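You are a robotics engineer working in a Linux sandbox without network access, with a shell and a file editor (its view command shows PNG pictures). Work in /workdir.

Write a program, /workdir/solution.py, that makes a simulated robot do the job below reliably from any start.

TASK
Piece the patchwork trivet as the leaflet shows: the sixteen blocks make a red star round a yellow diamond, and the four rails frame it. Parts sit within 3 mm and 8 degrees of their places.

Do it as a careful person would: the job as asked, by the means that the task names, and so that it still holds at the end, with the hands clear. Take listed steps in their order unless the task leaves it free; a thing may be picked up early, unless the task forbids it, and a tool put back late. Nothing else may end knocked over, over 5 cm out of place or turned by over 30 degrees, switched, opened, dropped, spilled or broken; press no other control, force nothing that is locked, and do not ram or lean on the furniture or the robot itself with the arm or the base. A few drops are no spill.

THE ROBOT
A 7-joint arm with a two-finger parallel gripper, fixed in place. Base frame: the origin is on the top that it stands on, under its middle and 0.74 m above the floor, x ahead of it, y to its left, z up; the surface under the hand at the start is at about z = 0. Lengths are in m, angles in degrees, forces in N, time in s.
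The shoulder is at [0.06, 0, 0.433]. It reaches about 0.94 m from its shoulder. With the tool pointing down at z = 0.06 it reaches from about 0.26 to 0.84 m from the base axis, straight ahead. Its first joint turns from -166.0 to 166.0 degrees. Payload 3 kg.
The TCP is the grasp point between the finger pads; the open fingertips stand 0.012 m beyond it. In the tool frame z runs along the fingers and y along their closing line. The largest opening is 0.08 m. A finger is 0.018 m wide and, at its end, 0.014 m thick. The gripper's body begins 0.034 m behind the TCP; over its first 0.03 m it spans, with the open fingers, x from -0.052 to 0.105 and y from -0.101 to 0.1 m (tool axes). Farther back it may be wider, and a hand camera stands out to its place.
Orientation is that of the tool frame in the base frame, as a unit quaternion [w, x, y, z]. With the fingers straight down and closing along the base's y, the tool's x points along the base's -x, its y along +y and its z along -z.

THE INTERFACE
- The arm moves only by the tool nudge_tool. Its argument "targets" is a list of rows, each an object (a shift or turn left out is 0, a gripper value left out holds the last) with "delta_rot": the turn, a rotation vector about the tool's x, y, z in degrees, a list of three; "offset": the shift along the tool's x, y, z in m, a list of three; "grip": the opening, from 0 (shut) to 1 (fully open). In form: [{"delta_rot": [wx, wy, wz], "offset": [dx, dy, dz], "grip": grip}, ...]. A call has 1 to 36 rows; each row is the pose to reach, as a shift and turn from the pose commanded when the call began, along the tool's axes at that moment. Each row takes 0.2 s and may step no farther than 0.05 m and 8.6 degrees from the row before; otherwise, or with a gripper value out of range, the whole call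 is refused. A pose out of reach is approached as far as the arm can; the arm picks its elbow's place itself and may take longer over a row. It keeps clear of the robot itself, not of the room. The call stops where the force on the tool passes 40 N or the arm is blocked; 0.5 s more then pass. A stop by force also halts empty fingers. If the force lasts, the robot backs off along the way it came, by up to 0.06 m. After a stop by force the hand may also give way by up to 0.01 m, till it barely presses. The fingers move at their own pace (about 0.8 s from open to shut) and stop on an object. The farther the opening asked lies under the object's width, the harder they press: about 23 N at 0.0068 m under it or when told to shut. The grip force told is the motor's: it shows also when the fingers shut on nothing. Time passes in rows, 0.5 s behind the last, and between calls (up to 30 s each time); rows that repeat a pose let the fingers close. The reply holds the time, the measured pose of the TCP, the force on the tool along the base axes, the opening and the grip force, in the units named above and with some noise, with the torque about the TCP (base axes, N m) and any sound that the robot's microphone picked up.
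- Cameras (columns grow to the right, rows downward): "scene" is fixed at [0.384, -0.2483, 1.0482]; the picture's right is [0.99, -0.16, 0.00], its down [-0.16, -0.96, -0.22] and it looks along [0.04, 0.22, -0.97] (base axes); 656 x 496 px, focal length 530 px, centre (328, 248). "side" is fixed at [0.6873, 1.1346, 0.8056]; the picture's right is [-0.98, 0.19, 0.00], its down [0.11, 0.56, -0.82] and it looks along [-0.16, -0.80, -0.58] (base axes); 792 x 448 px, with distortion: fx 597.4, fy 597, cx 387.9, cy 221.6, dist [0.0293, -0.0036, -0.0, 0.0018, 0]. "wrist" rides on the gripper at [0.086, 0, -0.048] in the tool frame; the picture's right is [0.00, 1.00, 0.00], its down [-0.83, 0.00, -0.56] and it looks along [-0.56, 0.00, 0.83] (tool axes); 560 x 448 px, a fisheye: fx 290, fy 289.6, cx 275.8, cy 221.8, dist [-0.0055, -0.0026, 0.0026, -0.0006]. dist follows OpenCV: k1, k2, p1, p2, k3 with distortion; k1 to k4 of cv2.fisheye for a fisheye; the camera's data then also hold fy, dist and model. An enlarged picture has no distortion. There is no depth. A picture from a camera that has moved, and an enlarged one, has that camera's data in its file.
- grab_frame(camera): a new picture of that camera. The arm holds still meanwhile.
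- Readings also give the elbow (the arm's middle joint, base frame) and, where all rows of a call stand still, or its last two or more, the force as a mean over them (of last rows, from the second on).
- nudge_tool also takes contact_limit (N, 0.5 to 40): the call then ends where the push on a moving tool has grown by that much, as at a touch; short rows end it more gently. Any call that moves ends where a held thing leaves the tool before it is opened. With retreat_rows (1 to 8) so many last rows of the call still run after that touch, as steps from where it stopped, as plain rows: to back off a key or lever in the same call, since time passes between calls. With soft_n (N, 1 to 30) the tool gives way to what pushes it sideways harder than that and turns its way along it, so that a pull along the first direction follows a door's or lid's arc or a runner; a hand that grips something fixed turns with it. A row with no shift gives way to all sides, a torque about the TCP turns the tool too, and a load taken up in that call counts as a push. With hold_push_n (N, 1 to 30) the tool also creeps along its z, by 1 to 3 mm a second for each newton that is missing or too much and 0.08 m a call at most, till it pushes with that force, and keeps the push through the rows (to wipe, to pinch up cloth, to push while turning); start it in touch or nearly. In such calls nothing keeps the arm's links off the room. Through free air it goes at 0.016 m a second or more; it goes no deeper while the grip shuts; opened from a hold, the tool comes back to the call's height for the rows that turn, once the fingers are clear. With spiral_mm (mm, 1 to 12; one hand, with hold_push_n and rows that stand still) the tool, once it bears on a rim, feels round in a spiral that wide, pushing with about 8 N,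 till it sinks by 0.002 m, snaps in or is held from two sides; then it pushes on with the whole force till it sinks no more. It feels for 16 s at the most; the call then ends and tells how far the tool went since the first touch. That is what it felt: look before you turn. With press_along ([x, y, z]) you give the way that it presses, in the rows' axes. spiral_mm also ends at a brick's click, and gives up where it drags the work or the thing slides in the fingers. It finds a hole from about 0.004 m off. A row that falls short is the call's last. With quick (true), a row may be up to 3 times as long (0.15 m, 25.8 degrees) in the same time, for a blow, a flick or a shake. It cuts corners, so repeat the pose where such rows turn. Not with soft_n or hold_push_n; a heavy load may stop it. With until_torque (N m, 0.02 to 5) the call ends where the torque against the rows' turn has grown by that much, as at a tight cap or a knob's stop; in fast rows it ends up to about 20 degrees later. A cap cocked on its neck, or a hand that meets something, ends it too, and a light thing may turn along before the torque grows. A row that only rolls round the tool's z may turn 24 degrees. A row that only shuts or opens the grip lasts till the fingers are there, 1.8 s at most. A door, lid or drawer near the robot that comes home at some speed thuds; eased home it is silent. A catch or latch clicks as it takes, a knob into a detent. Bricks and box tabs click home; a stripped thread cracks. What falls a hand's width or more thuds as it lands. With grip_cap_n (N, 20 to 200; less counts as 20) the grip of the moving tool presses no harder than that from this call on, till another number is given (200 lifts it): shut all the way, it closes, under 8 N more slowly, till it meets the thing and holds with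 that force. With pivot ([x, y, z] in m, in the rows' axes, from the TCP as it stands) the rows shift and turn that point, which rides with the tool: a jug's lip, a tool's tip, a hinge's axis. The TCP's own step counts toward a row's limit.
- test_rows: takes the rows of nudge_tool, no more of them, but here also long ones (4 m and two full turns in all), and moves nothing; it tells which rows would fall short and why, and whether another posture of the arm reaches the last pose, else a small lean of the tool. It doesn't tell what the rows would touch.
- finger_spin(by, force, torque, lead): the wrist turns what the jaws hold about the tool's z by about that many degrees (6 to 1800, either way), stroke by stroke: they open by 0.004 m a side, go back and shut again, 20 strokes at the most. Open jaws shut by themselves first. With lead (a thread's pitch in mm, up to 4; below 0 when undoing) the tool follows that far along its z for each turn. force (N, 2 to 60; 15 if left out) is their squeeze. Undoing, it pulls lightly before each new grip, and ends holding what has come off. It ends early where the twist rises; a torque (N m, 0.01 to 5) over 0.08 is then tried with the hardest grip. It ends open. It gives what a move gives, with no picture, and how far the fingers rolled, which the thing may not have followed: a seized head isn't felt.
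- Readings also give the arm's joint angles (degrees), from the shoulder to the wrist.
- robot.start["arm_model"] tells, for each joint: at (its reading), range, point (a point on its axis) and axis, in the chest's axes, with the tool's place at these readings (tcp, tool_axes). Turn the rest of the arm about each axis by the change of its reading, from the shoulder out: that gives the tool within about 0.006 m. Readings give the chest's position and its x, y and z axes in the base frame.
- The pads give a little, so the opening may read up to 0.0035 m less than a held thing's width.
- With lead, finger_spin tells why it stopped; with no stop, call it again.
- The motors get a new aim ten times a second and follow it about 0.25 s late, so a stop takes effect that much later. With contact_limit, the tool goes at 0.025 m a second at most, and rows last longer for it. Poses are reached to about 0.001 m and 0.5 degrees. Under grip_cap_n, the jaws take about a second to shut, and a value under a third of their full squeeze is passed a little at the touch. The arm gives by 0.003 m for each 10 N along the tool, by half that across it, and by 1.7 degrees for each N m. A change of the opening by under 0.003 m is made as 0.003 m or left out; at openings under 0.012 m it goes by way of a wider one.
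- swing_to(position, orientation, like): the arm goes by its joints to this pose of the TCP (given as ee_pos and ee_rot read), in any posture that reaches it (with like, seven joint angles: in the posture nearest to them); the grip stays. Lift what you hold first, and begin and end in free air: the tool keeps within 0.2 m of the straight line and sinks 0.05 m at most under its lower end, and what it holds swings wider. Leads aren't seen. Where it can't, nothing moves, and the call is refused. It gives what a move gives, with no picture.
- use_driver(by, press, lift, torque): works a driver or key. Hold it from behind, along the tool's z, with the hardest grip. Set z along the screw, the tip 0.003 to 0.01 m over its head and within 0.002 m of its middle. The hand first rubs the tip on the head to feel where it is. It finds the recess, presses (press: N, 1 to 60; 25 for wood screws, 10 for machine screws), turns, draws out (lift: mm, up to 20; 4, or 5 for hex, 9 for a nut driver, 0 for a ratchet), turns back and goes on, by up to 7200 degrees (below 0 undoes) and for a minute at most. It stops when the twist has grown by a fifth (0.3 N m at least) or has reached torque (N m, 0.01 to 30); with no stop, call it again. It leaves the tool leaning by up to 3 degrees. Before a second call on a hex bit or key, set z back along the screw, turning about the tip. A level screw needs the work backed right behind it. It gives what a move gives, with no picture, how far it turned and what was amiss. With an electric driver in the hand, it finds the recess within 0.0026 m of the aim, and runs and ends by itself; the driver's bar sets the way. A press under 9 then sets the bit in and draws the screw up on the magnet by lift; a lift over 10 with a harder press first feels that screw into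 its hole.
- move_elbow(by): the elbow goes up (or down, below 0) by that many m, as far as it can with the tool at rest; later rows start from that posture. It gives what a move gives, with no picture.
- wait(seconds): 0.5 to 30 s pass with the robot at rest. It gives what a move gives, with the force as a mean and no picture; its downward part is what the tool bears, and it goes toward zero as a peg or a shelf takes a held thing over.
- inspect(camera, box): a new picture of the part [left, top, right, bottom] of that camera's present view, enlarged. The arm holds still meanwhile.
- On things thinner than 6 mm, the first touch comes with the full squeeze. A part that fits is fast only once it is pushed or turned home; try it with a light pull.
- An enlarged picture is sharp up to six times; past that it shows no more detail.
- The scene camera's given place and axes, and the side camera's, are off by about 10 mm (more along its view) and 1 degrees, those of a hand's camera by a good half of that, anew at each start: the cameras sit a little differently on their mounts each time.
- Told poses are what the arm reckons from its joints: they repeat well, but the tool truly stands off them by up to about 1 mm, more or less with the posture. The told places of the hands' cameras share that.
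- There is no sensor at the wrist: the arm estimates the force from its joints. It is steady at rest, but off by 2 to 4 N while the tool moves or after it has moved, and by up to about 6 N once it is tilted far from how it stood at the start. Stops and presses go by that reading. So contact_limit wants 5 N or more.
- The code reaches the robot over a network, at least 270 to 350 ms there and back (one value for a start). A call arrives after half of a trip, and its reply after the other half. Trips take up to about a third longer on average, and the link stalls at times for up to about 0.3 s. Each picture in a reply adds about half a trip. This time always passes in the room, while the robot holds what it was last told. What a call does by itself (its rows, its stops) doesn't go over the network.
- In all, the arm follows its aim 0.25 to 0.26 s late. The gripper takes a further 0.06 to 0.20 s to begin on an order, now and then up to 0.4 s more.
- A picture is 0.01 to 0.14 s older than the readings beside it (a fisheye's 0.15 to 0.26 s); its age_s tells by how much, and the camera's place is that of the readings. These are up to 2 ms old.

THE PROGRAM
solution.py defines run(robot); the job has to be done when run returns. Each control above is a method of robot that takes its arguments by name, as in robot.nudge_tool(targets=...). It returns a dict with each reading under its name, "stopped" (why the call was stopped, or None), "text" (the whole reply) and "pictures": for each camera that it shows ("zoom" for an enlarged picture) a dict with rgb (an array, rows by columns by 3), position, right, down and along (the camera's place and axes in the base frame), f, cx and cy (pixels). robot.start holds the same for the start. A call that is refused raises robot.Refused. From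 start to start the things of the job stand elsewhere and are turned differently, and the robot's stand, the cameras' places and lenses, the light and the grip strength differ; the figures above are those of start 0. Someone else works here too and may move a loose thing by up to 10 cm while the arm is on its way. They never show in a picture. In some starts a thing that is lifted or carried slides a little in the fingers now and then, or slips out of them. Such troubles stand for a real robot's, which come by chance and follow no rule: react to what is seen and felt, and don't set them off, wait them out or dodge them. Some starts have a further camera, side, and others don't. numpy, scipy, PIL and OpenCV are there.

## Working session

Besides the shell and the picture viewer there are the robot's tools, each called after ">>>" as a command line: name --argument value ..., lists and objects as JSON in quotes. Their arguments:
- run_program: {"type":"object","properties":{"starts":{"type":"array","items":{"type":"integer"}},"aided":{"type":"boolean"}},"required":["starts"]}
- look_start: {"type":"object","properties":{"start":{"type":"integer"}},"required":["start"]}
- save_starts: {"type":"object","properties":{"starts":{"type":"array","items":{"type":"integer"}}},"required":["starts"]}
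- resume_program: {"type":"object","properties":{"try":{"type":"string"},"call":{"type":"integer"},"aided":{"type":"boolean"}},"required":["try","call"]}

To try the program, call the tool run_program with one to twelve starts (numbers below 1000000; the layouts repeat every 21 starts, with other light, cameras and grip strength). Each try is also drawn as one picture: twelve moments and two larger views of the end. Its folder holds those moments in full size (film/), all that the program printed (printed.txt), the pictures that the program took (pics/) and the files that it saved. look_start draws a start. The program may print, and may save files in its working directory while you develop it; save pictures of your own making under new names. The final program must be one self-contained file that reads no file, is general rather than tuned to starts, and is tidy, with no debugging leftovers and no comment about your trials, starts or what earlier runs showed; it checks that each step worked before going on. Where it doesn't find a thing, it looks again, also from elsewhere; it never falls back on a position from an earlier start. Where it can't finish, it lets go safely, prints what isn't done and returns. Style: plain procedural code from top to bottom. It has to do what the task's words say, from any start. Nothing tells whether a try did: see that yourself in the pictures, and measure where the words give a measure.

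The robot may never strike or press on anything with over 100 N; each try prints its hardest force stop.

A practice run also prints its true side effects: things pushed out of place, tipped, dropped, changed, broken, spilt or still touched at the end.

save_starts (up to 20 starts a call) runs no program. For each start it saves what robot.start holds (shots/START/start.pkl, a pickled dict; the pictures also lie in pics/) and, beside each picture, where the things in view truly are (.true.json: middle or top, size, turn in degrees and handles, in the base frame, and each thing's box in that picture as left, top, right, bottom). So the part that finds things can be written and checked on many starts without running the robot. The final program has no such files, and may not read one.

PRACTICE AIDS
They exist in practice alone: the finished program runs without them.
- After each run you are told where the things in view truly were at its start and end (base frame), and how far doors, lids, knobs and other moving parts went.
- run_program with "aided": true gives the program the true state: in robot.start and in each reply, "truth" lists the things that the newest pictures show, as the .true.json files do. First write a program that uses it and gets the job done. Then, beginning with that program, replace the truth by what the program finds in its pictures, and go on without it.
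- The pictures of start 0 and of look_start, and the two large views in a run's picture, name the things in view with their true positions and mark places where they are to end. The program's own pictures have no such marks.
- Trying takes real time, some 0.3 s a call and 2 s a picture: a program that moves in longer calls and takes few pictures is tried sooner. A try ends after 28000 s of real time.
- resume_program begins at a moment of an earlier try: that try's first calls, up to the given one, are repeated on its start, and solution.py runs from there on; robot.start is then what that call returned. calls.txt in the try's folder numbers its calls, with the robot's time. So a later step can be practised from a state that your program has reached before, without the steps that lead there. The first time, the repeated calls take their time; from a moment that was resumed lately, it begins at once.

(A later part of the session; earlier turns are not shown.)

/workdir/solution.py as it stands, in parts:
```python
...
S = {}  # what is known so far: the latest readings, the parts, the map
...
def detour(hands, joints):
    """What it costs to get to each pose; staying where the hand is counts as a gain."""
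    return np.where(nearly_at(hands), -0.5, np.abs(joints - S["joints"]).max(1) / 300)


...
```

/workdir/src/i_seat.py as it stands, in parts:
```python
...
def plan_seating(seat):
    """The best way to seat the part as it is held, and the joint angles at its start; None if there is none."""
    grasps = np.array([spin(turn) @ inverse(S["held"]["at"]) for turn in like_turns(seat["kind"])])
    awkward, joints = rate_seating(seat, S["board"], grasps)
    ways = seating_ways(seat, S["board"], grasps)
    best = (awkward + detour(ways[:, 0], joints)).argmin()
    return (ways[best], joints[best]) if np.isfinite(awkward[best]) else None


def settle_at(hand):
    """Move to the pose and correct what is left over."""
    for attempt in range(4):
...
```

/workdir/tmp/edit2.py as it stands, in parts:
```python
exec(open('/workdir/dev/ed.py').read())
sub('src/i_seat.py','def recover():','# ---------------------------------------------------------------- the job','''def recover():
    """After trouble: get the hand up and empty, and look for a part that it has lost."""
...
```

```bash
cd /workdir && grep -n "=====" runs/039_start348/out.txt | tail -8; awk '/=========., 16/,/=========., 17/' runs/039_start348/out.txt | grep -E "pick ->|measure_grip ->|lower_onto|make_room|slide_board|Trouble|=====" | head -75 | cut -c1-150
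```

```text
309: 856|  948 fill ('=========', 13, 'red')
323: 896|  986 fill ('=========', 14, 'red')
346: 952| 1050 fill ('=========', 15, 'cream')
393:1083| 1195 fill ('=========', 16, 'rail')
849:2327| 2565 fill ('=========', 17, 'rail')
865:2377| 2613 fill ('=========', 18, 'rail')
883:2429| 2664 fill ('=========', 19, 'rail')
910:2508| 2727 fill ('=========', 16, 'rail')
1083| 1195 fill ('=========', 16, 'rail')
1084| 1195 make_room [np.float64(inf), np.float64(0.8), np.float64(1.1), np.float64(1.2)]
1087| 1195 slide_board (array([-15.4,  19.7,   0. ]), '(464.5 131.4 27.0 y-75.8 t0.0)')
1124| 1226 make_room -> (446.9 23.1 11.0 y-139.8 t0.0)
1141| 1253 pick -> (True, 0.0213, '(319.8 -239.0 65.9 y-47.6 t0.1)', '(-40.2 -0.0 4.6 r[ 0.  0. -0.])')
1148| 1260 measure_grip -> (False, 'v133', '(-40.2 -0.0 4.6 r[ 0.  0. -0.])')
1148| 1260 lower_onto_seat -> (False, '(491.4 -75.0 64.9 y-139.8 t0.1)', '(0.2 -0.0 35.3 y0.0 t0.1)')
1190| 1312 pick -> (True, 0.0213, '(401.6 236.9 74.0 y-119.9 t0.3)', '(-39.7 0.0 5.2 r[ 0. -0.  0.])')
1194| 1314 measure_grip -> (False, 'v140', '(-39.7 0.0 5.2 r[ 0. -0.  0.])')
1194| 1314 lower_onto_seat -> (False, '(491.3 -75.1 65.9 y-139.9 t0.0)', '(0.8 0.0 35.7 y-0.0 t0.0)')
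1236| 1365 pick -> (True, 0.0213, '(401.5 238.5 73.5 y-120.3 t0.1)', '(-40.1 -0.0 4.7 r[-0.  0. -0.])')
1240| 1368 measure_grip -> (False, 'v147', '(-40.1 -0.0 4.7 r[-0.  0. -0.])')
1240| 1368 lower_onto_seat -> (False, '(492.1 -75.2 65.3 y-139.8 t0.2)', '(0.2 0.6 35.5 y-0.0 t0.2)')
1287| 1420 pick -> (True, 0.0213, '(402.1 238.3 73.6 y-120.2 t0.5)', '(-39.9 0.0 5.9 r[-0.  0.  0.])')
1292| 1423 measure_grip -> (False, 'v154', '(-39.9 0.0 5.9 r[-0.  0.  0.])')
1292| 1423 lower_onto_seat -> (False, '(491.3 -75.0 66.6 y-139.9 t0.1)', '(0.8 0.2 35.8 y-0.1 t0.1)')
1336| 1474 pick -> (True, 0.0213, '(404.8 236.7 74.4 y-120.0 t0.1)', '(-39.7 0.0 4.3 r[0. 0. 0.])')
1341| 1477 measure_grip -> (False, 'v161', '(-40.8 0.0 -4.0 r[0.  6.5 0.2])')
1341| 1477 lower_onto_seat -> (False, '(491.9 -74.9 64.9 y-139.7 t0.2)', '(-0.6 0.2 44.0 y0.3 t6.6)')
1386| 1529 pick -> (True, 0.0213, '(411.0 253.0 73.5 y-119.9 t0.4)', '(-21.0 0.0 5.2 r[ 0.  0. -0.])')
1386| 1529 lower_onto_seat -> (False, '(411.0 253.0 73.5 y-119.9 t0.4)', '(-129.3 -309.4 43.5 y19.9 t0.4)')
1426| 1576 pick -> (True, 0.0213, '(420.5 272.7 73.7 y-119.7 t0.2)', '(-0.6 0.0 4.5 r[-0. -0. -0.])')
1429| 1578 measure_grip -> (True, 'v174', '(-3.5 -0.0 4.1 r[-0.   0.1  0.2])')
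1430| 1578 lower_onto_seat -> (False, '(521.4 -49.7 65.5 y-139.7 t0.2)', '(-2.3 -0.6 36.4 y0.5 t0.3)')
1471| 1629 pick -> (True, 0.0213, '(401.8 236.9 74.2 y-120.3 t0.3)', '(-39.7 -0.0 4.5 r[ 0. -0.  0.])')
1475| 1632 measure_grip -> (False, 'v182', '(-39.7 -0.0 4.5 r[ 0. -0.  0.])')
1475| 1632 lower_onto_seat -> (False, '(492.2 -75.1 65.2 y-139.8 t0.1)', '(0.4 0.5 35.7 y0.1 t0.1)')
1516| 1683 pick -> (True, 0.0213, '(421.5 272.0 74.2 y-119.7 t0.1)', '(0.4 0.0 4.5 r[0. 0. 0.])')
1520| 1688 measure_grip -> (True, 'v189', '(-1.9 -0.1 4.2 r[ 0.  -0.2  0.1])')
1530| 1696 measure_grip -> (True, 'v191', '(-1.8 0.0 4.2 r[ 0.  -0.1  0.1])')
1533| 1696 lower_onto_seat -> (False, '(520.9 -50.4 65.0 y-139.9 t0.2)', '(0.1 -0.4 35.8 y0.4 t0.1)')
1573| 1749 pick -> (True, 0.0213, '(420.6 270.4 74.2 y-119.9 t0.1)', '(0.2 0.0 4.4 r[ 0. -0.  0.])')
1576| 1751 measure_grip -> (True, 'v199', '(-2.3 -0.1 4.1 r[ 0.  -0.2  0.1])')
1577| 1751 lower_onto_seat -> (False, '(521.7 -48.9 65.2 y-140.0 t0.3)', '(-1.7 -1.0 36.1 y0.2 t0.5)')
1618| 1804 pick -> (True, 0.0213, '(411.5 252.8 73.6 y-120.3 t0.1)', '(-19.9 0.0 5.1 r[-0. -0. -0.])')
1621| 1806 measure_grip -> (True, 'v207', '(-21.8 0.1 4.5 r[0.  0.3 0.1])')
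1623| 1806 lower_onto_seat -> (False, '(506.7 -62.3 66.0 y-139.8 t0.2)', '(-1.3 -0.7 36.4 y0.2 t0.1)')
1664| 1858 pick -> (True, 0.0213, '(401.7 236.0 74.1 y-120.3 t0.0)', '(-39.6 -0.0 5.3 r[ 0. -0. -0.])')
1668| 1860 measure_grip -> (False, 'v215', '(-39.6 -0.0 5.3 r[ 0. -0. -0.])')
1668| 1860 lower_onto_seat -> (False, '(492.5 -75.1 65.8 y-139.8 t0.2)', '(0.3 0.6 35.6 y-0.0 t0.2)')
1711| 1912 pick -> (True, 0.0213, '(421.4 272.6 74.0 y-120.2 t0.0)', '(-0.4 0.0 5.2 r[ 0.  0. -0.])')
1716| 1914 measure_grip -> (True, 'v222', '(-3.0 0.0 4.9 r[0.  0.1 0.2])')
1719| 1914 lower_onto_seat -> (False, '(521.8 -48.9 66.3 y-139.7 t0.1)', '(-2.4 -1.0 36.4 y0.6 t0.1)')
1762| 1968 pick -> (True, 0.0213, '(401.6 236.6 74.2 y-120.0 t0.3)', '(-39.8 0.0 5.0 r[ 0. -0.  0.])')
1767| 1970 measure_grip -> (False, 'v230', '(-39.8 0.0 5.0 r[ 0. -0.  0.])')
1767| 1970 lower_onto_seat -> (False, '(491.8 -74.8 65.9 y-139.8 t0.2)', '(0.1 0.3 35.9 y0.0 t0.2)')
1811| 2023 pick -> (True, 0.0213, '(401.5 238.3 74.1 y-119.7 t0.1)', '(-40.0 -0.0 5.0 r[ 0. -0. -0.])')
1815| 2026 measure_grip -> (False, 'v237', '(-40.0 -0.0 5.0 r[ 0. -0. -0.])')
1815| 2026 lower_onto_seat -> (False, '(491.6 -75.3 66.1 y-139.6 t0.2)', '(0.6 0.2 36.2 y0.2 t0.2)')
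1858| 2078 pick -> (True, 0.0213, '(412.8 257.4 73.6 y-119.3 t0.1)', '(-20.2 0.0 5.8 r[0. 0. 0.])')
1858| 2078 lower_onto_seat -> (False, '(412.8 257.4 73.6 y-119.3 t0.1)', '(-132.7 -311.6 42.9 y20.5 t0.1)')
1899| 2127 pick -> (True, 0.0213, '(401.7 237.9 73.7 y-119.5 t0.5)', '(-40.0 0.0 5.3 r[0. 0. 0.])')
1904| 2130 measure_grip -> (False, 'v250', '(-40.0 0.0 5.3 r[0. 0. 0.])')
1904| 2130 lower_onto_seat -> (False, '(491.7 -75.2 66.1 y-139.9 t0.2)', '(0.4 0.3 35.7 y-0.0 t0.2)')
1946| 2182 pick -> (True, 0.0213, '(401.5 236.5 74.5 y-119.7 t0.1)', '(-39.7 0.0 4.4 r[0. 0. 0.])')
1951| 2185 measure_grip -> (False, 'v257', '(-39.7 0.0 4.4 r[0. 0. 0.])')
1951| 2185 lower_onto_seat -> (False, '(491.8 -75.4 65.0 y-139.8 t0.3)', '(0.7 0.6 35.7 y-0.0 t0.3)')
1992| 2236 pick -> (True, 0.0213, '(402.6 237.7 73.7 y-119.9 t0.3)', '(-39.6 0.0 4.9 r[-0. -0. -0.])')
1998| 2238 measure_grip -> (False, 'v264', '(-39.6 0.0 4.9 r[-0. -0. -0.])')
1998| 2238 lower_onto_seat -> (False, '(491.8 -75.1 65.5 y-139.6 t0.2)', '(0.8 0.3 35.6 y0.2 t0.2)')
2043| 2291 pick -> (True, 0.0213, '(402.9 239.0 73.9 y-120.3 t0.1)', '(-40.3 0.0 4.6 r[ 0. -0.  0.])')
2048| 2293 measure_grip -> (False, 'v271', '(-40.3 0.0 4.6 r[ 0. -0.  0.])')
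2048| 2293 lower_onto_seat -> (False, '(491.7 -75.4 65.7 y-139.7 t0.2)', '(0.2 0.3 36.1 y0.1 t0.2)')
2092| 2346 pick -> (True, 0.0213, '(421.5 273.2 73.5 y-119.7 t0.3)', '(-0.1 0.0 4.9 r[ 0.  0. -0.])')
2098| 2349 measure_grip -> (True, 'v278', '(-2.6 0.0 4.6 r[0.  0.4 0.2])')
2101| 2349 lower_onto_seat -> (False, '(522.1 -48.7 65.5 y-139.7 t0.2)', '(-2.6 -1.0 35.9 y0.5 t0.5)')
2144| 2401 pick -> (True, 0.0213, '(400.9 235.5 73.8 y-120.0 t0.1)', '(-39.3 0.0 5.7 r[ 0. -0.  0.])')
2149| 2403 measure_grip -> (False, 'v286', '(-39.3 0.0 5.7 r[ 0. -0.  0.])')
2149| 2403 lower_onto_seat -> (False, '(492.2 -74.7 66.1 y-139.7 t0.1)', '(0.4 0.3 35.5 y0.1 t0.1)')
2191| 2455 pick -> (True, 0.0213, '(405.4 237.9 73.8 y-119.7 t0.2)', '(-40.2 0.0 5.3 r[ 0. -0. -0.])')
2196| 2457 measure_grip -> (True, 'v293', '(-42.1 0.0 0.1 r[0.  4.5 0.1])')
2225| 2469 measure_grip -> (True, 'v295', '(-41.2 0.0 0.7 r[0.  5.5 0. ])')
2247| 2481 measure_grip -> (True, 'v297', '(-41.3 0.0 0.2 r[0. 6. 0.])')
2248| 2481 lower_onto_seat -> (False, '(490.7 -76.1 64.9 y-139.9 t5.9)', '(0.6 0.3 35.5 y-0.2 t0.2)')
2292| 2533 pick -> (True, 0.0213, '(401.3 235.3 74.0 y-119.7 t0.1)', '(-40.1 0.0 5.8 r[ 0. -0.  0.])')
```

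```bash
cd /workdir && python - <<'E'
p='src/i_seat.py'; s=open(p).read()
old='''    best = (awkward + detour(ways[:, 0], joints)).argmin()
    return (ways[best], joints[best]) if np.isfinite(awkward[best]) else None
'''
new='''    best = (awkward + detour(ways[:, 0], joints)).argmin()
    if np.isfinite(awkward[best]):
        return ways[best], joints[best]
    S["shunned"].extend(ways[:, 0])  # so that the next try takes another grasp
    return None
'''
assert s.count(old)==1
open(p,'w').write(s.replace(old,new))
E
./build.sh && python dev/unused.py; wc -l solution.py; grep -nE "open\(|pickle|truth|say\(" solution.py; cat src/c_board.py src/d_map.py
```

```text
unused top ['run']
block_model unused local {'T'}
move UNDEFINED {'step'}
Counter({'hand': 61, 'board': 53, 'held': 33, 'parts': 17, 'opening': 17, 'level': 16, 'seats': 13, 'robot': 10, 'heights': 7, 'shunned': 7, 'arm': 5, 'discount': 4, 'shift': 4, 'joints': 4, 'falls': 3, 'slid': 3, 'mount': 2, 'floor': 2, 'distances': 2, 'board as mapped': 2, 'drags': 2, 'moved': 2, 'grid_origin': 1, 'calibrated': 1, 'lens': 1})
longest lines [147, 145, 143, 141, 139, 139, 138, 135, 135, 134]
['            print(f"Trouble with a {seat[\'kind\']} part: {trouble}")', '        print(f"Giving up: {trouble}")', '    print("Not done: no part at seats " + ", ".join(missing) if missing else "The trivet is pieced.")']
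2327 solution.py
# ---------------------------------------------------------------- the board

def seats():
    """Every part's kind and place on the board, in the leaflet's order (the board's +y is its top)."""
    out = []
    for y in (1.5, 0.5, -0.5, -1.5):
        for x in (-1.5, -0.5, 0.5, 1.5):
            rim_x, rim_y = abs(x) > 1, abs(y) > 1
            kind = "cream" if rim_x and rim_y else "red" if rim_x or rim_y else "blue"
            corner = np.sign(x) * (-1 if rim_x else 1), np.sign(y) * (-1 if rim_y else 1)
            turn = np.degrees(np.arctan2(corner[1], corner[0])) - 45
            out.append({"kind": kind, "at": pose((x * PITCH, y * PITCH, BLOCK_THICK), (0, 0, turn)), "filled": False})
    for side in range(4):
        out.append({"kind": "rail", "at": spin(90 * side) @ pose((*RAIL_SEAT, RAIL_THICK)), "filled": False})
    return out


def free_pegs():
    pegs = []
    for seat in S["seats"]:
        if seat["filled"]:
            continue
        if seat["kind"] == "rail":
            pegs += [(carry(seat["at"], (x, 0, 0))[:2], TALL_PEG) for x in (-HOLE_X, HOLE_X)]
        else:
            pegs.append((seat["at"][:2, 3], SHORT_PEG))
    return pegs


def peg_outline(eye, at, radius, height, chamfer):
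    """Points of a peg's outline as seen from the eye, all in the board's frame."""
    angles = np.linspace(0, 2 * np.pi, 36, endpoint=False)
    ring = np.column_stack([np.cos(angles), np.sin(angles), 0 * angles])
    points = np.vstack([ring * r + (*at, z) for r, z in ((radius, 0), (radius, height - chamfer), (radius - chamfer, height))])
    sight = np.array([*at, height / 2]) - eye
    sight /= np.linalg.norm(sight)
    across = np.cross(sight, (0.001, 0, 1))
    across /= np.linalg.norm(across)
    outward = ring[::3] @ np.array([across, np.cross(sight, across), sight])
    rays = (points - eye) / ((points - eye) @ sight)[:, None]
    return np.stack([points[(rays @ outward.T).argmax(0)], np.cross(sight, outward), outward], 1)


def board_model(view):
    green = cv2.GaussianBlur(ratio(view["rgb"], 1, 0), (0, 0), 0.6)
    seam = segment((-PAINT_HALF, PAINT_HALF, 0), (PAINT_HALF, -PAINT_HALF, 0), (0.707, 0.707, 0), 10, 0.17)
    seams = [seam @ seat["at"][:3, :3].T + [seat["at"][:3, 3], (0, 0, 0), (0, 0, 0)]
             for seat in S["seats"] if seat["filled"] and seat["kind"] in ("red", "blue")]
    seams = [(np.concatenate(seams), colours_of(view), 2.5)] if seams else []

    def model(T):
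        eye = carry(inverse(T), camera_of(view)[:3, 3])
        edges = [peg_outline(eye, at, *size) for at, size in free_pegs()]
        for side in range(0, 360, 90):
            if turned(eye, -side)[1] < BOARD_HALF - 0.005:
                top = segment((-BOARD_HALF, BOARD_HALF, -0.0004), (BOARD_HALF, BOARD_HALF, -0.0004), (0, -1, 0), 24, 0.04)
                edges.append(turned(top, side))
        return [(np.concatenate(edges), green, 0.012)] + seams
    return model


def seated_boxes(T):
    return [box_of(seat["kind"], T @ seat["at"]) for seat in S["seats"] if seat["filled"]]


def board_pattern(step):
    """What the board should now look like from above: green, red and blue, and a rim that is not green."""
    n = int(0.135 / step)
    x, y = np.meshgrid(*[np.arange(-n, n + 1) * step] * 2)
    pattern = np.zeros((*x.shape, 3), np.float32)
    pattern[..., 0] = np.where(np.maximum(abs(x), abs(y)) < BOARD_HALF, 1, -1)
    for seat in S["seats"]:
        if seat["filled"]:
            local = carry(inverse(seat["at"]), np.stack([x, y, 0 * x], -1))
            hx, hy, _ = half_size(seat["kind"])
            covered = (abs(local[..., 0]) < hx) & (abs(local[..., 1]) < hy)
            pattern[covered] = -0.5
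            if seat["kind"] in ("red", "blue"):
                pattern[covered & (local[..., 0] + local[..., 1] > 0), 1 if seat["kind"] == "red" else 2] = 1
    return pattern


def spot_board(view, near, half, yaws):
    """Rough pose of the board within half of near, and how well it matches (1 is perfect)."""
    covered = np.mean([seat["filled"] for seat in S["seats"][:16]])
    step, plane = 0.004, pose((near[0], near[1], S["level"] + covered * BLOCK_THICK))
    rgb, valid = plan_view(view, plane, half + 0.17, step)
    colours = np.dstack([is_green(rgb), ratio(rgb, 0, 1) - ratio(rgb, 1, 2) > 0.17, ratio(rgb, 2, 0) > 0.1]) * valid[..., None]
    pattern = np.pad(board_pattern(step), ((8, 8), (8, 8), (0, 0)))
    middle, best = (len(pattern) - 1) / 2, (-np.inf, None)
    for yaw in yaws:
        rotated = cv2.warpAffine(pattern, cv2.getRotationMatrix2D((middle, middle), -yaw, 1), pattern.shape[:2])
        _, score, _, pixel = cv2.minMaxLoc(cv2.matchTemplate(colours.astype(np.float32), rotated, cv2.TM_CCORR))
        if score > best[0]:
            best = score, pose(plan_point(plane, rgb, step, np.add(pixel, middle)), (0, 0, yaw))
    return levelled(best[1], S["level"]), best[0] / pattern.clip(0).sum()


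def fit_board(view, T, reaches, spread, boxes=()):
    seated = [(at, low, high - (0, 0, 0.0022)) for at, low, high in seated_boxes(T)]
    return fit_edges(view, T, board_model(view), reaches, spread, seated + list(boxes))


def solve_mount(views, boards):
    """The camera's mounting for which all views agree on one level board at the known height."""
    corners = np.array([(x, y, 0) for x in (-0.08, 0.08) for y in (-0.08, 0.08)])
    in_camera = [carry(inverse(camera_of(v)) @ T, corners) for v, T in zip(views, boards)]

    def unpack(x):
        return pose(x[:3], x[3:6]), pose((x[6], x[7], S["level"]), (0, 0, x[8]))

    def misfit(x):
        mount, board = unpack(x)
        gaps = [carry(v["told"] @ mount, c) - carry(board, corners) for v, c in zip(views, in_camera)]
        return np.concatenate([np.ravel(gaps) / 0.0005, x[:3] / 0.01, x[3:6] / 0.6])

    result = least_squares(misfit, [0, 0, 0, 0, 0, 0, *boards[0][:2, 3], yaw_of(boards[0])], loss="soft_l1", x_scale="jac")
    return (*unpack(result.x), 0.0005 * np.sqrt(np.mean(result.fun[:-6] ** 2)))


# ---------------------------------------------------------------- a height map of what stands about

MAP_HALF, MAP_STEP, GRID_CELLS = 1.2, 0.005, 260
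LOW_TOP, UNSEEN_TOP = 0.036, 0.31  # the parts stay under the first; all else is taken to reach the second until mapped


def stereo_points(first, second):
    """Points on what two neighbouring views both show."""
    a, b = camera_of(first)[:3, 3], camera_of(second)[:3, 3]
    base, step = np.linalg.norm(b - a), 0.0018
    along = (b - a) / base
    up = np.array([0, 0, 1]) - along[2] * along
    up /= np.linalg.norm(up)
    plane = np.eye(4)
    plane[:3, :3], plane[:3, 3] = np.column_stack([along, np.cross(up, along), up]), (a + b) / 2 - up * a[2]
    (left, valid_left), (right, valid_right) = (plan_view(v, plane, 0.56, step) for v in (first, second))
    matcher = cv2.StereoSGBM_create(-16, 112, 7, P1=1200, P2=9000, disp12MaxDiff=1, preFilterCap=31,
                                    uniquenessRatio=12, speckleWindowSize=250, speckleRange=1)
    shift = matcher.compute(left, right) / 16.0
    row, column = np.nonzero((shift > -15) & (cv2.erode(valid_left.astype(np.uint8), np.ones((9, 9))) > 0))
    shift = shift[row, column]
    keep = cv2.erode(valid_right.astype(np.uint8), np.ones((9, 9)))[row, np.clip(column - shift, 0, len(left) - 1).astype(int)] > 0
    middle = (len(left) - 1) / 2
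    ground = carry(plane, np.column_stack([column - middle, row - middle, 0 * row]) * step)
    return (ground + (a - ground) * (shift * step / (shift * step + base))[:, None])[keep]


def level_out(points):
    """The points shifted up or down so that the table among them lies at height 0."""
    low = points[np.abs(points[:, 2]) < 0.025][::7]
    if len(low) < 500:
        return points
    middle = low.mean(0)
    terms = np.column_stack([(low - middle)[:, :2], np.ones(len(low))])
    plane = np.array([0, 0, np.percentile(low[:, 2], 25)])
    for band in (0.005, 0.004, 0.003, 0.003, 0.002, 0.002):
        above = low[:, 2] - terms @ plane
        near = (above < band) & (above > -2 * band)
        plane += np.linalg.solve(terms[near].T @ terms[near] + np.diag([1, 1, 1]), terms[near].T @ above[near])
    return points - np.outer((points - middle)[:, :2] @ plane[:2] + plane[2], (0, 0, 1))


def map_cell(points):
    cell = ((points[..., :2] + MAP_HALF) / MAP_STEP).astype(int)
    return tuple(np.moveaxis(np.clip(cell, 0, int(2 * MAP_HALF / MAP_STEP) - 1), -1, 0))


def height_map(views):
    """Per cell, the greatest height that two pairs of views agree on, and the median over all pairs.

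    False matches pile up on dark, even surfaces, so a low thing must also show in the median close by.
    """
    size = int(2 * MAP_HALF / MAP_STEP)
    layers = []
    for first, second in zip(views, views[1:]):
        points = level_out(stereo_points(first, second))
        layer = np.full((size, size), -1.0, np.float32)
        np.maximum.at(layer, map_cell(points), points[:, 2])
        layers.append(ndimage.median_filter(layer, 3))
    layers = np.sort(layers, axis=0)
    count = np.maximum((layers > -1).sum(0), 2)
    high, median = layers[-2], np.take_along_axis(layers, -(count[None] // 2) - 1, 0)[0]
    backed = ndimage.maximum_filter(median, 5) + 0.002
    return np.where((high < 0.12) & (backed > -0.5), np.minimum(high, backed), high), median


def build_map(views):
    """Keep the heights, and a grid of distances to everything that is taller than the parts."""
    heights, surface = height_map(views)
    ticks = (np.arange(len(heights)) + 0.5) * MAP_STEP - MAP_HALF
    x, y = np.meshgrid(ticks, ticks, indexing="ij")
    heights[(x < PLATE[1][0] + 0.03) & (y > PLATE[0][1] - 0.03) & (y < PLATE[1][1] + 0.03)] = -1
    tall = ndimage.binary_opening(heights > LOW_TOP, np.ones((2, 2)))
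    patches, _ = ndimage.label(tall)
    tall &= np.bincount(patches.ravel())[patches] > 30
    tops = np.where(tall, heights, 0)
    towering = ndimage.binary_opening(tops > 0.18, np.ones((3, 3)))
    tops[(heights == -1) & (ndimage.distance_transform_edt(~towering) * MAP_STEP < 0.07)] = 0.32
    corner = np.array(map_cell(S["board"][:3, 3])) - GRID_CELLS // 2
    corner = np.clip(corner, 0, len(heights) - GRID_CELLS)
    tops = tops[corner[0]:corner[0] + GRID_CELLS, corner[1]:corner[1] + GRID_CELLS]
    solid = np.minimum(tops, 0.33)[..., None] > (np.arange(84) + 0.5) * MAP_STEP
    distance = ndimage.distance_transform_edt(~solid).astype(np.float32) - 0.5
    distance[solid] = 0.5 - ndimage.distance_transform_cdt(solid, "chessboard")[solid]
    surface[heights == -1] = -1
    S["floor"] = MAT_THICK * ndimage.binary_dilation((surface > MAT_THICK / 2) | (surface == -1), iterations=2)
    S.update(heights=surface, distances=distance * MAP_STEP, grid_origin=np.append(corner * MAP_STEP - MAP_HALF, 0) + MAP_STEP / 2)


def unmap_parts():
    """Fill in the heights under the loose parts from what is round them, as they will not stay there."""
    covered = np.zeros(S["heights"].shape, bool)
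    for part in S["parts"]:
        covered[map_cell(part_points(part["kind"], part["at"]))] = True
    covered = ndimage.binary_dilation(covered, np.ones((3, 3)), iterations=3)
    S["heights"] = S["heights"][tuple(ndimage.distance_transform_edt(covered, return_distances=False, return_indices=True))]


def tall_distance(points):
    if "distances" not in S:
        return points[..., 2] - UNSEEN_TOP
    cells = np.moveaxis((points - S["grid_origin"]) / MAP_STEP, -1, 0)
    above = np.maximum(points[..., 2] - S["distances"].shape[2] * MAP_STEP, 0)
    return ndimage.map_coordinates(S["distances"], cells, order=1, mode="nearest") + above


def floor_distance(points):
    """Height above the table, or above a mat where there may be one."""
    return points[..., 2] - (S["floor"][map_cell(points)] if "floor" in S else MAT_THICK)


def in_sight(eye, point):
    """Whether nothing tall, nor the robot's stand, is between the eye and the point."""
    line = point + (eye - point) * np.linspace(0.06, 1, 40)[:, None]
    return min(tall_distance(line).min() + 0.004, stand_distance(line).min()) > 0
```

```bash
cd /workdir && cat src/e_tumbled.py src/g_survey.py; cat dev/lastpics.py dev/measure.py
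```

```text
# ---------------------------------------------------------------- parts that have fallen, and lean or stand on an edge

CORNERS = np.array(list(itertools.product((-1, 1), repeat=3)))
CORNER_PAIRS = np.array([(a, b) for a, b in itertools.combinations(range(8), 2) if a ^ b in (1, 2, 4)])
BLOCK_EXTENT = np.array([BLOCK_HALF, BLOCK_HALF, BLOCK_THICK / 2]) - 0.0004  # to the middle of the chamfers
DIRECTIONS = 12


def strange_edges(view):
    """For each direction, every pixel's distance from the nearest edge of that direction that no known thing explains."""
    rgb = cv2.GaussianBlur(np.sqrt(view["rgb"] * np.float32(255)), (0, 0), 1.0)
    dx, dy = cv2.Sobel(rgb, -1, 1, 0), cv2.Sobel(rgb, -1, 0, 1)
    edges = (cv2.Canny(dx.astype(np.int16), dy.astype(np.int16), 14, 30, L2gradient=True) > 0) & (usable_pixels(view) > 0)
    angle = np.degrees(np.arctan2(2 * (dx * dy).sum(2), (dx * dx - dy * dy).sum(2))) / 2 + 90
    known = np.zeros(edges.shape, np.uint8)
    for T, low, high in board_boxes(S["board"]) + [box_of(part["kind"], part["at"]) for part in S["parts"]]:
        corners = project(view, carry(T, np.where(CORNERS > 0, high, low))).clip(-2e4, 2e4).round().astype(np.int32)
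        top = [pair for pair in CORNER_PAIRS if (CORNERS[pair, 2] > 0).all()]
        cv2.polylines(known, list(corners[top + [(3, 5)]]), False, 1, 5)
    edges &= known == 0
    return np.array([cv2.distanceTransform(np.uint8(~edges | (abs(wrap(angle - 180 * k / DIRECTIONS, 180)) > 16)), cv2.DIST_L2, 3)
                     for k in range(DIRECTIONS)])


def outline_score(view, distances, centres, turns, tolerance):
    """For blocks at these centres and turns: the share of their visible edges that lie on strange edges of the picture."""
    axes, eye = turns.as_matrix(), camera_of(view)[:3, 3]
    corners = project(view, centres[:, None] + (CORNERS * BLOCK_EXTENT) @ axes.transpose(0, 2, 1))
    local_eye = ((eye - centres)[:, None] @ axes)[:, 0]
    faces = CORNERS[CORNER_PAIRS].mean(1)
    visible = (local_eye[:, None] * faces > BLOCK_EXTENT).any(2)
    a, b = corners[:, CORNER_PAIRS[:, 0]], corners[:, CORNER_PAIRS[:, 1]]
    weight = visible * np.linalg.norm(b - a, axis=2) ** 0.5
    direction = np.round(np.arctan2((b - a)[..., 1], (b - a)[..., 0]) / np.pi * DIRECTIONS).astype(int) % DIRECTIONS
    pixels = tolerance * view["focal"][0] / np.linalg.norm(local_eye, axis=1, keepdims=True)
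    score = 0
    for share in (0.15, 0.5, 0.85):
        u, v = np.moveaxis((a + share * (b - a) + 0.5).astype(int).clip(0, np.array(distances.shape[:0:-1]) - 1), -1, 0)
        score = score + (weight / (1 + (distances[direction, v, u] / pixels) ** 2)).sum(1)
    return score / (3 * weight.sum(1))


def tumbled_block(views, point):
    """The pose of a block not known so far, in any attitude, that the views best agree on near the point; None if they show none.

    Random poses are scored, and the best of them are varied by ever smaller steps.
    """
    random, maps = np.random.default_rng(0), [strange_edges(view) for view in views]
    boxes = board_boxes(S["board"]) + loose_boxes()
    centres = point * (1, 1, 0) + random.uniform((-0.13, -0.13, 0.007), (0.13, 0.13, 0.05), (300000, 3))
    turns = Rotation.from_quat(random.normal(size=(len(centres), 4)))
    for step, keep in zip(np.geomspace(0.006, 0.0005, 12), np.geomspace(3000, 20, 12).astype(int)):
        lowest = centres[:, 2] - np.abs(turns.as_matrix()[:, 2]) @ BLOCK_EXTENT
        room = np.minimum.reduce([low_distance(centres, boxes), tall_distance(centres) - 0.008, stand_distance(centres)])
        possible = np.flatnonzero((lowest > -0.002 - step) & (lowest < 0.03) & (room > 0.004 - step))
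        if not len(possible):
            return None
        centres, turns = centres[possible], turns[possible]
        scores = np.prod([outline_score(view, edges, centres, turns, max(0.7 * step, 0.001)) for view, edges in zip(views, maps)], 0)
        best = np.argsort(-scores)[:keep]
        T, score = pose(centres[best[0]], turns[best[0]].as_rotvec(degrees=True)), scores[best[0]] ** (1 / len(views))
        best = np.resize(best, max(5 * keep, 3000))
        noise = random.normal(size=(len(best), 6)) * (np.arange(len(best)) >= keep)[:, None] * step / 2
        centres, turns = centres[best] + noise[:, :3], Rotation.from_rotvec(noise[:, 3:] / 0.02) * turns[best]
    return T @ pose(turn=(180 * (T[2, 2] < 0), 0, 0)) @ pose((0, 0, BLOCK_THICK / 2)) if score > 0.55 else None


def has_fallen(part):
    """Whether the part leans, and so was measured from several sides; one picture or a touch would not improve on that."""
    return part["doubt"] == 0


def strange_brown(view):
    """1 where the picture has the hue of a rail's top and no known rail is, 0 where it has not, and 0.3 where it cannot tell."""
    rgb = cv2.GaussianBlur(view["rgb"], (0, 0), 0.8)
    red, warm = ratio(rgb, 0, 1), ratio(rgb, 1, 2)
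    usable = usable_pixels(view) > 0
    table = usable & (red > 0.05) & (warm > red + 0.03)
    least = np.median((red - warm)[table]) + 0.045 if table.sum() > 1000 else -0.03
    brown = np.float32((red > 0.045) & (red < 0.25) & (red - warm > least))
    brown[~usable] = 0.3
    rails = [box for box in seated_boxes(S["board"]) + loose_boxes() if box[2][0] > BLOCK_HALF + 0.01]
    for T, low, high in rails:
        corners = project(view, carry(T, np.where(CORNERS > 0, high, low))).clip(-2e4, 2e4).round().astype(np.int32)
        cv2.fillConvexPoly(brown, cv2.convexHull(corners), 0.3)
    return brown


def strip_points(strips, along, across):
    """Points on strips (x, y, z, yaw, pitch, half width), given in half lengths along them and half widths across."""
    x, y, z, yaw, pitch, half = strips.T[..., None]
    u, v = np.multiply(along, RAIL_HALF[0]), np.multiply(across, half)
    return np.stack([x + u * np.cos(yaw) - v * np.sin(yaw), y + u * np.sin(yaw) + v * np.cos(yaw), z + u * pitch], -1)


def brown_share(view, brown, points):
    u, v = np.moveaxis((project(view, points) + 0.5).astype(int).clip(0, np.array(brown.shape[::-1]) - 1), -1, 0)
    return brown[v, u].mean(-1)


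def fallen_rail(views, point):
    """The pose of the top of a rail not known so far, whichever side it lies on; None if the views show none near the point.

    As for a tumbled block, random strips are scored and varied: they should be brown all along, and their surroundings not.
    """
    random, maps = np.random.default_rng(0), [strange_brown(view) for view in views]
    centres = point * (1, 1, 0) + random.uniform((-0.2, -0.2, 0.012), (0.2, 0.2, 0.055), (200000, 3))
    centres = centres[np.mean([brown_share(view, brown, centres[:, None]) for view, brown in zip(views, maps)], 0) > 0.7]
    if not len(centres):
        return None
    strips = np.hstack([random.choice(centres, 60000), random.uniform((0, -0.15, 0.007), (np.pi, 0.15, 0.011), (60000, 3))])
    ticks = np.linspace(-0.97, 0.97, 12)
    for step, keep in zip(np.geomspace(0.006, 0.0004, 14), np.geomspace(1000, 20, 14).astype(int)):
        strips[:, 5] = strips[:, 5].clip(0.0065, 0.012)
        middle, edge = strip_points(strips, ticks, 0), np.tile([-1, 1], 6)
        inner, outer = strip_points(strips, ticks, 0.85 * edge), strip_points(strips, ticks, -1.15 * edge)
        ends = strip_points(strips, np.tile([-1.03, 1.03], 2), np.repeat([-0.5, 0.5], 2))
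        scores = 0
        for view, brown in zip(views, maps):
            brown = cv2.GaussianBlur(brown, (0, 0), max(0.7, 0.4 * step * view["focal"][0] / 0.25))
            shares = [brown_share(view, brown, points) for points in (middle, inner, outer, ends)]
            scores = scores + np.dot((0.5, 0.5, -0.5, -0.25), shares) / len(views)
        clear = np.minimum(middle[..., 2] - S["heights"][map_cell(middle)] - 0.006, tall_distance(middle) + 0.002)
        scores *= (np.median(clear, 1) > 0) & (middle[..., 2].min(1) > 0.01)
        best = np.argsort(-scores)[:keep]
        (*at, yaw, pitch, _), score = strips[best[0]], scores[best[0]]
        best = np.resize(best, 4000)
        strips = strips[best] + random.normal(size=(4000, 6)) * (np.arange(4000) >= keep)[:, None] * step * (0.7, 0.7, 0.5, 6, 6, 0.2)
    return pose(at, (0, 0, np.degrees(yaw))) @ pose(turn=(0, -np.degrees(pitch), 0)) if score > 0.5 else None


# ---------------------------------------------------------------- getting to know the table

SWEEP_RADIUS, SWEEP_HEIGHT, SWEEP_END = 0.47, 0.36, 100  # beyond that azimuth a post stands on the plate


def sweep_to(angle):
    """Go to a high pose at this azimuth, the camera looking almost straight down. Returns whether the arm got there."""
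    return go_to_best([hand_pose(polar(SWEEP_RADIUS, angle, SWEEP_HEIGHT), angle + 270, 25)], 0)


def find_board_roughly():
    """Find the board in the scene camera's picture or else from above; the arm ends high up."""
    move(raised(S["hand"], max(0.0, SWEEP_HEIGHT - S["hand"][2, 3])), step=0.04)
    view = make_view(S["robot"].grab_frame(camera="scene")["pictures"]["scene"], 0)
    view["usable"] = np.ones(view["rgb"].shape[:2], np.uint8)
    board, score = spot_board(view, (0.4, 0.05), 0.4, range(0, 90, 6))
    for angle in (10, 50, -30, 90, -70):
        if score < 0.65 and sweep_to(angle):
            board, score = spot_board(look(), S["hand"][:2, 3], 0.3, range(0, 90, 6))
    if score < 0.65:
        raise RuntimeError("the board is nowhere to be seen")
    return board


def sweep(middle):
    """Overlapping views from above, along an arc across the board's azimuth."""
    angles = np.arange(min(middle + 60, SWEEP_END), middle - 75, -10)
    views = [look() for angle in angles[::-1 if azimuth(S["hand"][:3, 3]) < middle else 1] if sweep_to(angle)]
    if len(views) < 5:
        raise RuntimeError("cannot get above the table")
    return views


def best_board(views, near):
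    """The board's pose from the one of the views that is closest to it."""
    view = min(views, key=lambda v: np.linalg.norm(v["told"][:2, 3] - near[:2, 3]))
    board, _ = spot_board(view, near[:2, 3], 0.1, range(0, 90, 3))
    return levelled(fit_board(view, board, (0.008, 0.004, 0.003), (0.01, 0.01, 0.01, 1, 1, 4))[0], S["level"])


def tip_height(hand):
    """Height of the fingertips' lowest edge."""
    return carry(hand, [(-0.009, 0, TIP), (0.009, 0, TIP)])[:, 2].min()


def touch_down(lowest, force=7):
    """Feel straight down, the fingertips going no lower than given. The height at which they touch, or None."""
    touched = feel(raised(S["hand"], lowest - tip_height(S["hand"])), force)
    return tip_height(S["hand"]) if touched else None


def view_board_all_round():
    """Close views of the board from several sides, and its pose in each."""
    views, boards = [], []
    for turn, aside, distance in ((270, 0.06, 0.2), (350, 0, 0.24), (270, -0.07, 0.28), (180, 0.07, 0.24), (100, 0, 0.24), (180, -0.06, 0.18)):
        centre = S["board"][:3, 3]
        choices = [(change, farther) for change in (0, -15, 15, -30) for farther in (0, 0.05, 0.1, 0.18)]
        hands = [viewing_pose(centre, azimuth(centre) + turn + change, 0, distance + farther) @ pose((0, aside, 0)) for change, farther in choices]
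        if go_to_best(hands, np.array([abs(change) / 20 + farther * 10 for change, farther in choices])):
            view = look(centre, 0.14)
            board, score = spot_board(view, centre, 0.12, yaw_of(S["board"]) + np.arange(-30, 31, 2))
            board, share = fit_board(view, board, (0.006, 0.003, 0.002, 0.0015), (0.01, 0.01, 0.01, 2, 2, 3))
            if score > 0.3 and share > 0.55:
                views.append(view)
                boards.append(board)
                S["board"] = levelled(board, S["level"])
    return views, boards


def feel_level():
    """Measure the height of the board's face by a touch between its pegs."""
    set_grip(0)
    for attempt in range(3):
        above = S["board"][:3, 3] + (0, 0, 0.05)
        if go_to_best([hand_pose(above, yaw_of(S["board"]) + turn) for turn in range(0, 360, 90)], 0) and board_is_there(look()):
            feel(raised(S["hand"], -0.028), step=0.005)
            height = touch_down(S["level"] - 0.008)
            move(raised(S["hand"], 0.06))
            if height is not None and abs(height - S["level"]) < 0.004:
                S["level"] = height
                return
        find_board_again()


def calibrate():
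    """Measure how the camera sits on the hand. The views must agree, which they do only if the board has stayed put."""
    for attempt in range(4):
        views, boards = view_board_all_round()
        if len(views) < 4:
            continue
        mount, board, error = solve_mount(views, boards)
        if error < 0.0009:
            boards = [view["told"] @ mount @ inverse(camera_of(view)) @ T for view, T in zip(views, boards)]
            S.update(mount=mount, board=board, calibrated=True)
            feel_level()
            S["mount"] = solve_mount(views, boards)[0]
            return find_board_again()
    raise RuntimeError("the views of the board do not agree")


def begin(robot):
    start = robot.start
    lens = make_view(start["pictures"]["wrist"], start["grip_width"])
    S.clear()
    S.update(robot=robot, lens=lens, shift=lens["hand"][:3, 3] - start["ee_pos"], mount=np.eye(4), calibrated=False,
             level=BOARD_THICK, seats=seats(), parts=[], held=None, shunned=[], moved=[], falls=[], drags=[], slid=np.zeros(3), discount=0.0)
    load_arm(start)
    note(start)


def face_leaflet():
    """Turn the board's frame so that its top is the side on which the leaflet stands."""
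    frames = [S["board"] @ spin(turn) for turn in range(0, 360, 90)]
    beyond = [(x, 0.27, 0.12) for x in (-0.06, 0, 0.06)]
    S["board"] = min(frames, key=lambda T: tall_distance(carry(T, beyond)).mean())


def list_parts(views):
    S["parts"] = agreed_parts([part for view in views for part in find_parts(view, view["told"][:3, 3], 0.5)])


def survey():
    """Map the table, calibrate the camera and list the loose parts."""
    board = find_board_roughly()
    views = sweep(azimuth(board[:3, 3]))
    S["board"] = S["board as mapped"] = best_board(views, board)
    build_map(views)
    calibrate()
    for view in views:
        view.pop("usable", None)
    build_map(views)
    face_leaflet()
    list_parts(views)
    unmap_parts()


# ---------------------------------------------------------------- looking again

def view_from_above(point, distance, half, earlier):
    """A picture of what lies round the point, from the handiest side that the earlier views were not taken from; or None."""
    choices = [(yaw, lean, farther) for yaw in range(0, 360, 30) for lean in (0, 20) for farther in (0, 0.08)]
    hands = np.array([viewing_pose(point, yaw, lean, distance + farther) for yaw, lean, farther in choices])
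    costs = np.array([(20 - lean) / 60 + farther * 10 for _, lean, farther in choices])
    eyes = np.array([carry(hand, CAMERA_AT) for hand in hands])
    costs += [0 if in_sight(eye, point) else 5 for eye in eyes]
    for view in earlier:
        costs += 3 * (abs(wrap(yaw_of(hands) - yaw_of(view["hand"]))) < 50) + (np.linalg.norm((eyes - view["told"][:3, 3])[:, :2], axis=1) < 0.1)
    return look(point, half) if go_to_best(hands, costs) else None


def held_boxes(view):
    return [box_of(S["held"]["kind"], view["hand"] @ S["held"]["at"])] if S["held"] else []


def board_is_there(view):
    """Check the board's pose against a picture, and take up small changes."""
    board, share = fit_board(view, S["board"], (0.003, 0.0015), (0.0008, 0.0008, 0.0007, 0.1, 0.1, 0.25), held_boxes(view))
    if share < 0.55 or apart(board, S["board"]) > 0.002:
        return False
    S["board"] = levelled(board, S["level"])
    return True


def find_board_again():
    """Look for the board from above, first nearby and then far round, until two pictures in a row agree on it."""
    last, sure = [], False
    for attempt in range(8):
        reach = 0.13 if attempt < 3 else 0.4
        view = view_from_above(S["board"][:3, 3], 0.22 if sure else 0.28, 0.16 if sure else 2 * reach, last)
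        if view is None:
            break
        last = [view]
        if sure and board_is_there(view):
            return
        board, score = spot_board(view, S["board"][:3, 3], reach, yaw_of(S["board"]) + np.arange(-45, 46, 3))
        board, share = fit_board(view, board, (0.007, 0.004, 0.002, 0.0015), (0.006, 0.006, 0.0006, 0.1, 0.1, 3), held_boxes(view))
        sure = score > (0.1 if S["held"] else 0.25) and share > 0.55
        if sure:
            S["board"] = levelled(board, S["level"])
    raise RuntimeError("the board is lost")


def any_loose(kind):
    """Whether a loose part is known that is of this kind, or may be."""
    return any(part["kind"] in (kind, *UNNAMED) for part in S["parts"])


def search_near(point, kind):
    """Look round a point from three sides, for a part of this kind above all."""
    point = np.array([point[0], point[1], S["level"]])
    views = []
    for distance in (0.26, 0.22, 0.28):
        view = view_from_above(point, distance, 0.24 if kind == "rail" else 0.17, views)
        views += [view] if view else []
    sightings = [part for view in views for part in find_parts(view, point, 0.2)]
    find_fallen, name, level = (fallen_rail, "rail", 2.5) if kind == "rail" else (tumbled_block, "tumbled", 12)
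    if len(views) > 1 and (at := find_fallen(views, point)) is not None:
        same = [part for part in sightings if tilt_of(at) < level and np.linalg.norm((part["at"] - at)[:3, 3]) < 0.007]
        sightings = [part for part in sightings if (part["kind"] == "rail") != (kind == "rail") or apart(part["at"], at) > 0.025]
        sightings += same or [{"kind": name, "at": at, "doubt": 0.0}]
    remember(sightings)


def search_everywhere(kind):
    """Sweep the table anew, then look more closely at the board, where parts fell, and round the robot's stand."""
    find_board_again()
    centre = S["board"][:3, 3]
    list_parts(sweep(azimuth(centre)))
    for point in [centre] + S["falls"][::-1] + [polar(0.24, azimuth(centre) + angle, 0) for angle in (-55, -20, -85, 30)]:
        if not any_loose(kind):
            search_near(point, kind)


import sys, glob, os, cv2, numpy as np
out, dirs = sys.argv[1], sys.argv[2:]
tiles = []
for d in dirs:
    pics = sorted(glob.glob(d + '/pics/*_zoom.png'), key=lambda p: int(os.path.basename(p).split('_')[0]))
    im = cv2.imread(pics[-1]); h, w = im.shape[:2]; s = 520 / max(h, w)
    im = cv2.resize(im, None, fx=s, fy=s, interpolation=cv2.INTER_AREA)
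    t = np.zeros((520, 520, 3), np.uint8); t[:im.shape[0], :im.shape[1]] = im[:520, :520]
    cv2.putText(t, os.path.basename(d) + ' ' + os.path.basename(pics[-1]), (5, 20), 0, .6, (0, 255, 255), 2)
    tiles.append(t)
while len(tiles) % 3: tiles.append(0 * tiles[0])
cv2.imwrite(out, np.vstack([np.hstack(tiles[i:i + 3]) for i in range(0, len(tiles), 3)]))
import numpy as np
# true end places as reported by run_program (mm, degrees): board, then the 15 listed blocks
D = """315 421 43 52 409 139 -128 490 18 -128 353 66 52 517 55 -129 361 3 -128 389 39 -38 417 75 -128 462 -18 -38 482 84 52 454 47 142 425 11 52 397 -26 142 324 30 142 446 112 -38 381 103 142
316 425 -20 -135 425 79 -135 490 13 45 392 45 135 426 -117 -135 360 -53 -135 424 13 -135 393 -20 -45 457 46 -45 393 -85 135 459 -19 135 425 -53 46 458 -84 -44 523 -20 -134 491 -52 -135 360 12 45
317 396 -26 -137 400 72 -48 425 -92 -48 366 40 133 493 -31 132 332 10 43 363 -25 -48 398 7 -137 431 38 -48 463 4 42 428 -27 133 394 -59 43 361 -89 133 391 -123 -138 459 -61 -138 329 -56 -138
318 425 -9 -134 426 -106 46 361 -42 -133 392 56 135 523 -8 -133 394 -75 136 458 -9 136 424 24 -134 490 25 46 457 57 -44 393 -9 -45 425 -42 46 458 -74 -43 328 -10 135 491 -41 -134 359 23 45
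319 520 77 -131 423 71 139 457 39 -132 452 105 49 618 83 139 583 113 49 523 44 49 488 75 -41 548 144 -41 492 9 139 553 79 139 518 109 -131 557 13 -41 526 -21 139 587 48 -132 484 139 139
320 267 240 -173 207 162 -82 298 174 -172 253 168 -82 327 317 -82 196 253 -173 241 260 -82 247 214 7 236 305 8 281 311 98 287 266 -173 293 220 97 338 225 7 344 181 -173 333 271 -83 202 208 97
321 434 -9 -45 337 -9 133 467 55 -45 402 -75 135 434 88 -135 370 23 43 402 -9 -46 435 23 -136 499 23 45 467 -74 -45 468 -9 135 435 -41 44 402 56 135 435 -107 -45 500 -42 -135 370 -42 -135
322 407 -22 -132 309 -27 -42 343 -58 -132 371 41 138 402 76 -132 470 14 48 375 -23 -42 405 11 -132 436 45 -42 377 -88 137 439 -20 138 409 -54 48 443 -85 -42 504 -17 -132 473 -51 -132 340 7 48
323 480 38 147 459 133 56 434 95 147 409 56 58 575 58 -33 462 -33 147 487 5 58 448 30 -32 499 108 -33 537 83 57 512 45 147 473 70 -123 551 20 -123 501 -57 -123 526 -20 -33 424 -8 -122
324 443 14 -132 346 9 138 408 77 137 376 44 48 448 -84 -132 478 -51 -42 442 46 -132 411 12 -41 380 -22 -133 473 80 -43 476 15 138 445 -19 48 414 -53 138 540 18 139 509 -16 -132 506 50 47
325 441 -8 35 344 9 125 500 -52 -145 420 62 124 424 -105 125 371 -29 -145 447 24 -145 409 -3 -55 485 51 -55 398 -66 125 435 -40 35 473 -14 125 461 -78 -55 537 -25 -146 511 12 35 382 35 35
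326 483 61 -137 385 64 134 453 128 133 419 96 44 581 58 -137 518 124 -47 482 28 43 450 62 -47 550 91 43 448 -3 133 516 60 134 484 93 -137 513 -6 -48 486 159 43 546 26 -137 417 31 -136
327 436 19 131 339 26 131 369 -9 -140 408 87 130 429 -78 -139 474 81 -49 439 52 -139 404 21 -49 399 -44 131 503 47 41 469 17 131 434 -13 41 464 -48 -49 533 12 131 499 -18 -139 374 56 41
328 481 33 -123 386 12 147 499 104 -33 410 51 58 576 54 -123 526 -24 -33 473 65 -123 449 26 -33 425 -13 -124 537 79 57 512 41 148 488 1 57 463 -38 147 502 -63 147 552 15 -123 434 90 148
329 403 -21 -135 306 -22 135 338 11 44 370 44 135 404 -119 135 338 -55 -135 403 11 -135 371 -22 -46 371 -86 135 435 43 -45 436 -21 135 404 -54 45 468 -54 -134 501 -21 -45 468 12 45 436 -87 -45
330 438 14 -135 341 13 -44 373 47 45 405 79 135 536 14 -134 471 79 -44 406 14 -45 438 46 -134 504 46 45 405 -51 135 471 14 136 438 -19 46 503 -18 -135 438 -84 45 373 -19 -135 471 -51 -45
331 454 35 -43 357 32 137 391 0 -134 419 98 138 552 38 47 484 101 -43 456 2 47 421 34 -43 518 69 48 424 -32 137 487 36 137 453 67 -133 521 5 -133 451 132 136 489 -29 -43 388 66 47
332 477 41 -130 380 33 141 515 -21 -40 409 68 51 486 -56 140 416 3 -130 480 9 50 446 39 -40 504 109 -40 539 80 50 510 44 140 475 73 -130 451 -26 141 574 50 -130 545 14 -130 439 103 140
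333 438 14 -135 341 14 -45 503 46 45 373 -19 -135 536 14 46 373 47 46 439 47 -135 405 14 -45 471 80 -45 406 -51 135 471 14 135 438 -19 45 471 -51 -44 438 111 135 503 -19 -135 405 79 136
334 397 -42 42 299 -37 -47 367 25 133 333 -6 43 494 -46 -137 433 21 -47 365 -40 -48 399 -9 -138 362 -105 133 464 -12 42 429 -43 133 395 -74 42 426 -108 -48 392 -139 133 461 -77 -137 331 -71 -137
335 309 321 -82 251 244 -81 238 334 -173 296 249 -82 230 380 -83 276 387 8 283 341 -82 289 295 8 341 257 -172 322 393 99 329 347 -172 335 302 98 381 309 9 367 400 -82 374 354 -82 244 289 98"""
kinds = "c r r c r b b r r b b r c r r".split()
for line in D.splitlines():
    v = np.array(line.split(), float); n, b, P = int(v[0]), v[1:4], v[4:].reshape(15, 3)
    a = np.radians(b[2]); L = (P[:, :2] - b[:2]) @ np.array([[np.cos(a), -np.sin(a)], [np.sin(a), np.cos(a)]])
    cell = np.floor(L / 46) + .5; err = np.linalg.norm(L - cell * 46, axis=1)
    rim = np.abs(cell) > 1
    want = np.where(rim.all(1), 'c', np.where(rim.any(1), 'r', 'b'))
    corner = np.sign(cell) * np.where(rim, -1, 1)
    turn = P[:, 2] - b[2] - (np.degrees(np.arctan2(corner[:, 1], corner[:, 0])) - 45)
    off = {k: set(np.round(turn[want == k] / 90).astype(int) % 4) for k in 'rb'}
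    print(n, 'worst %.1f mm %.0f deg' % (err.max(), np.abs((turn + 45) % 90 - 45).max()), 'kinds ok', list(want) == kinds, 'distinct', len(set(map(tuple, cell))) == 15, 'same turn rule', [len(x) == 1 for x in off.values()])
```

```bash
cd /workdir && rm -rf src_040 && cp -r src src_040 && cp solution.py dev/solution_040.py && md5sum solution.py
```

```text
7bbe4ec86ec3a54879e468cb8d117b2c  solution.py
```

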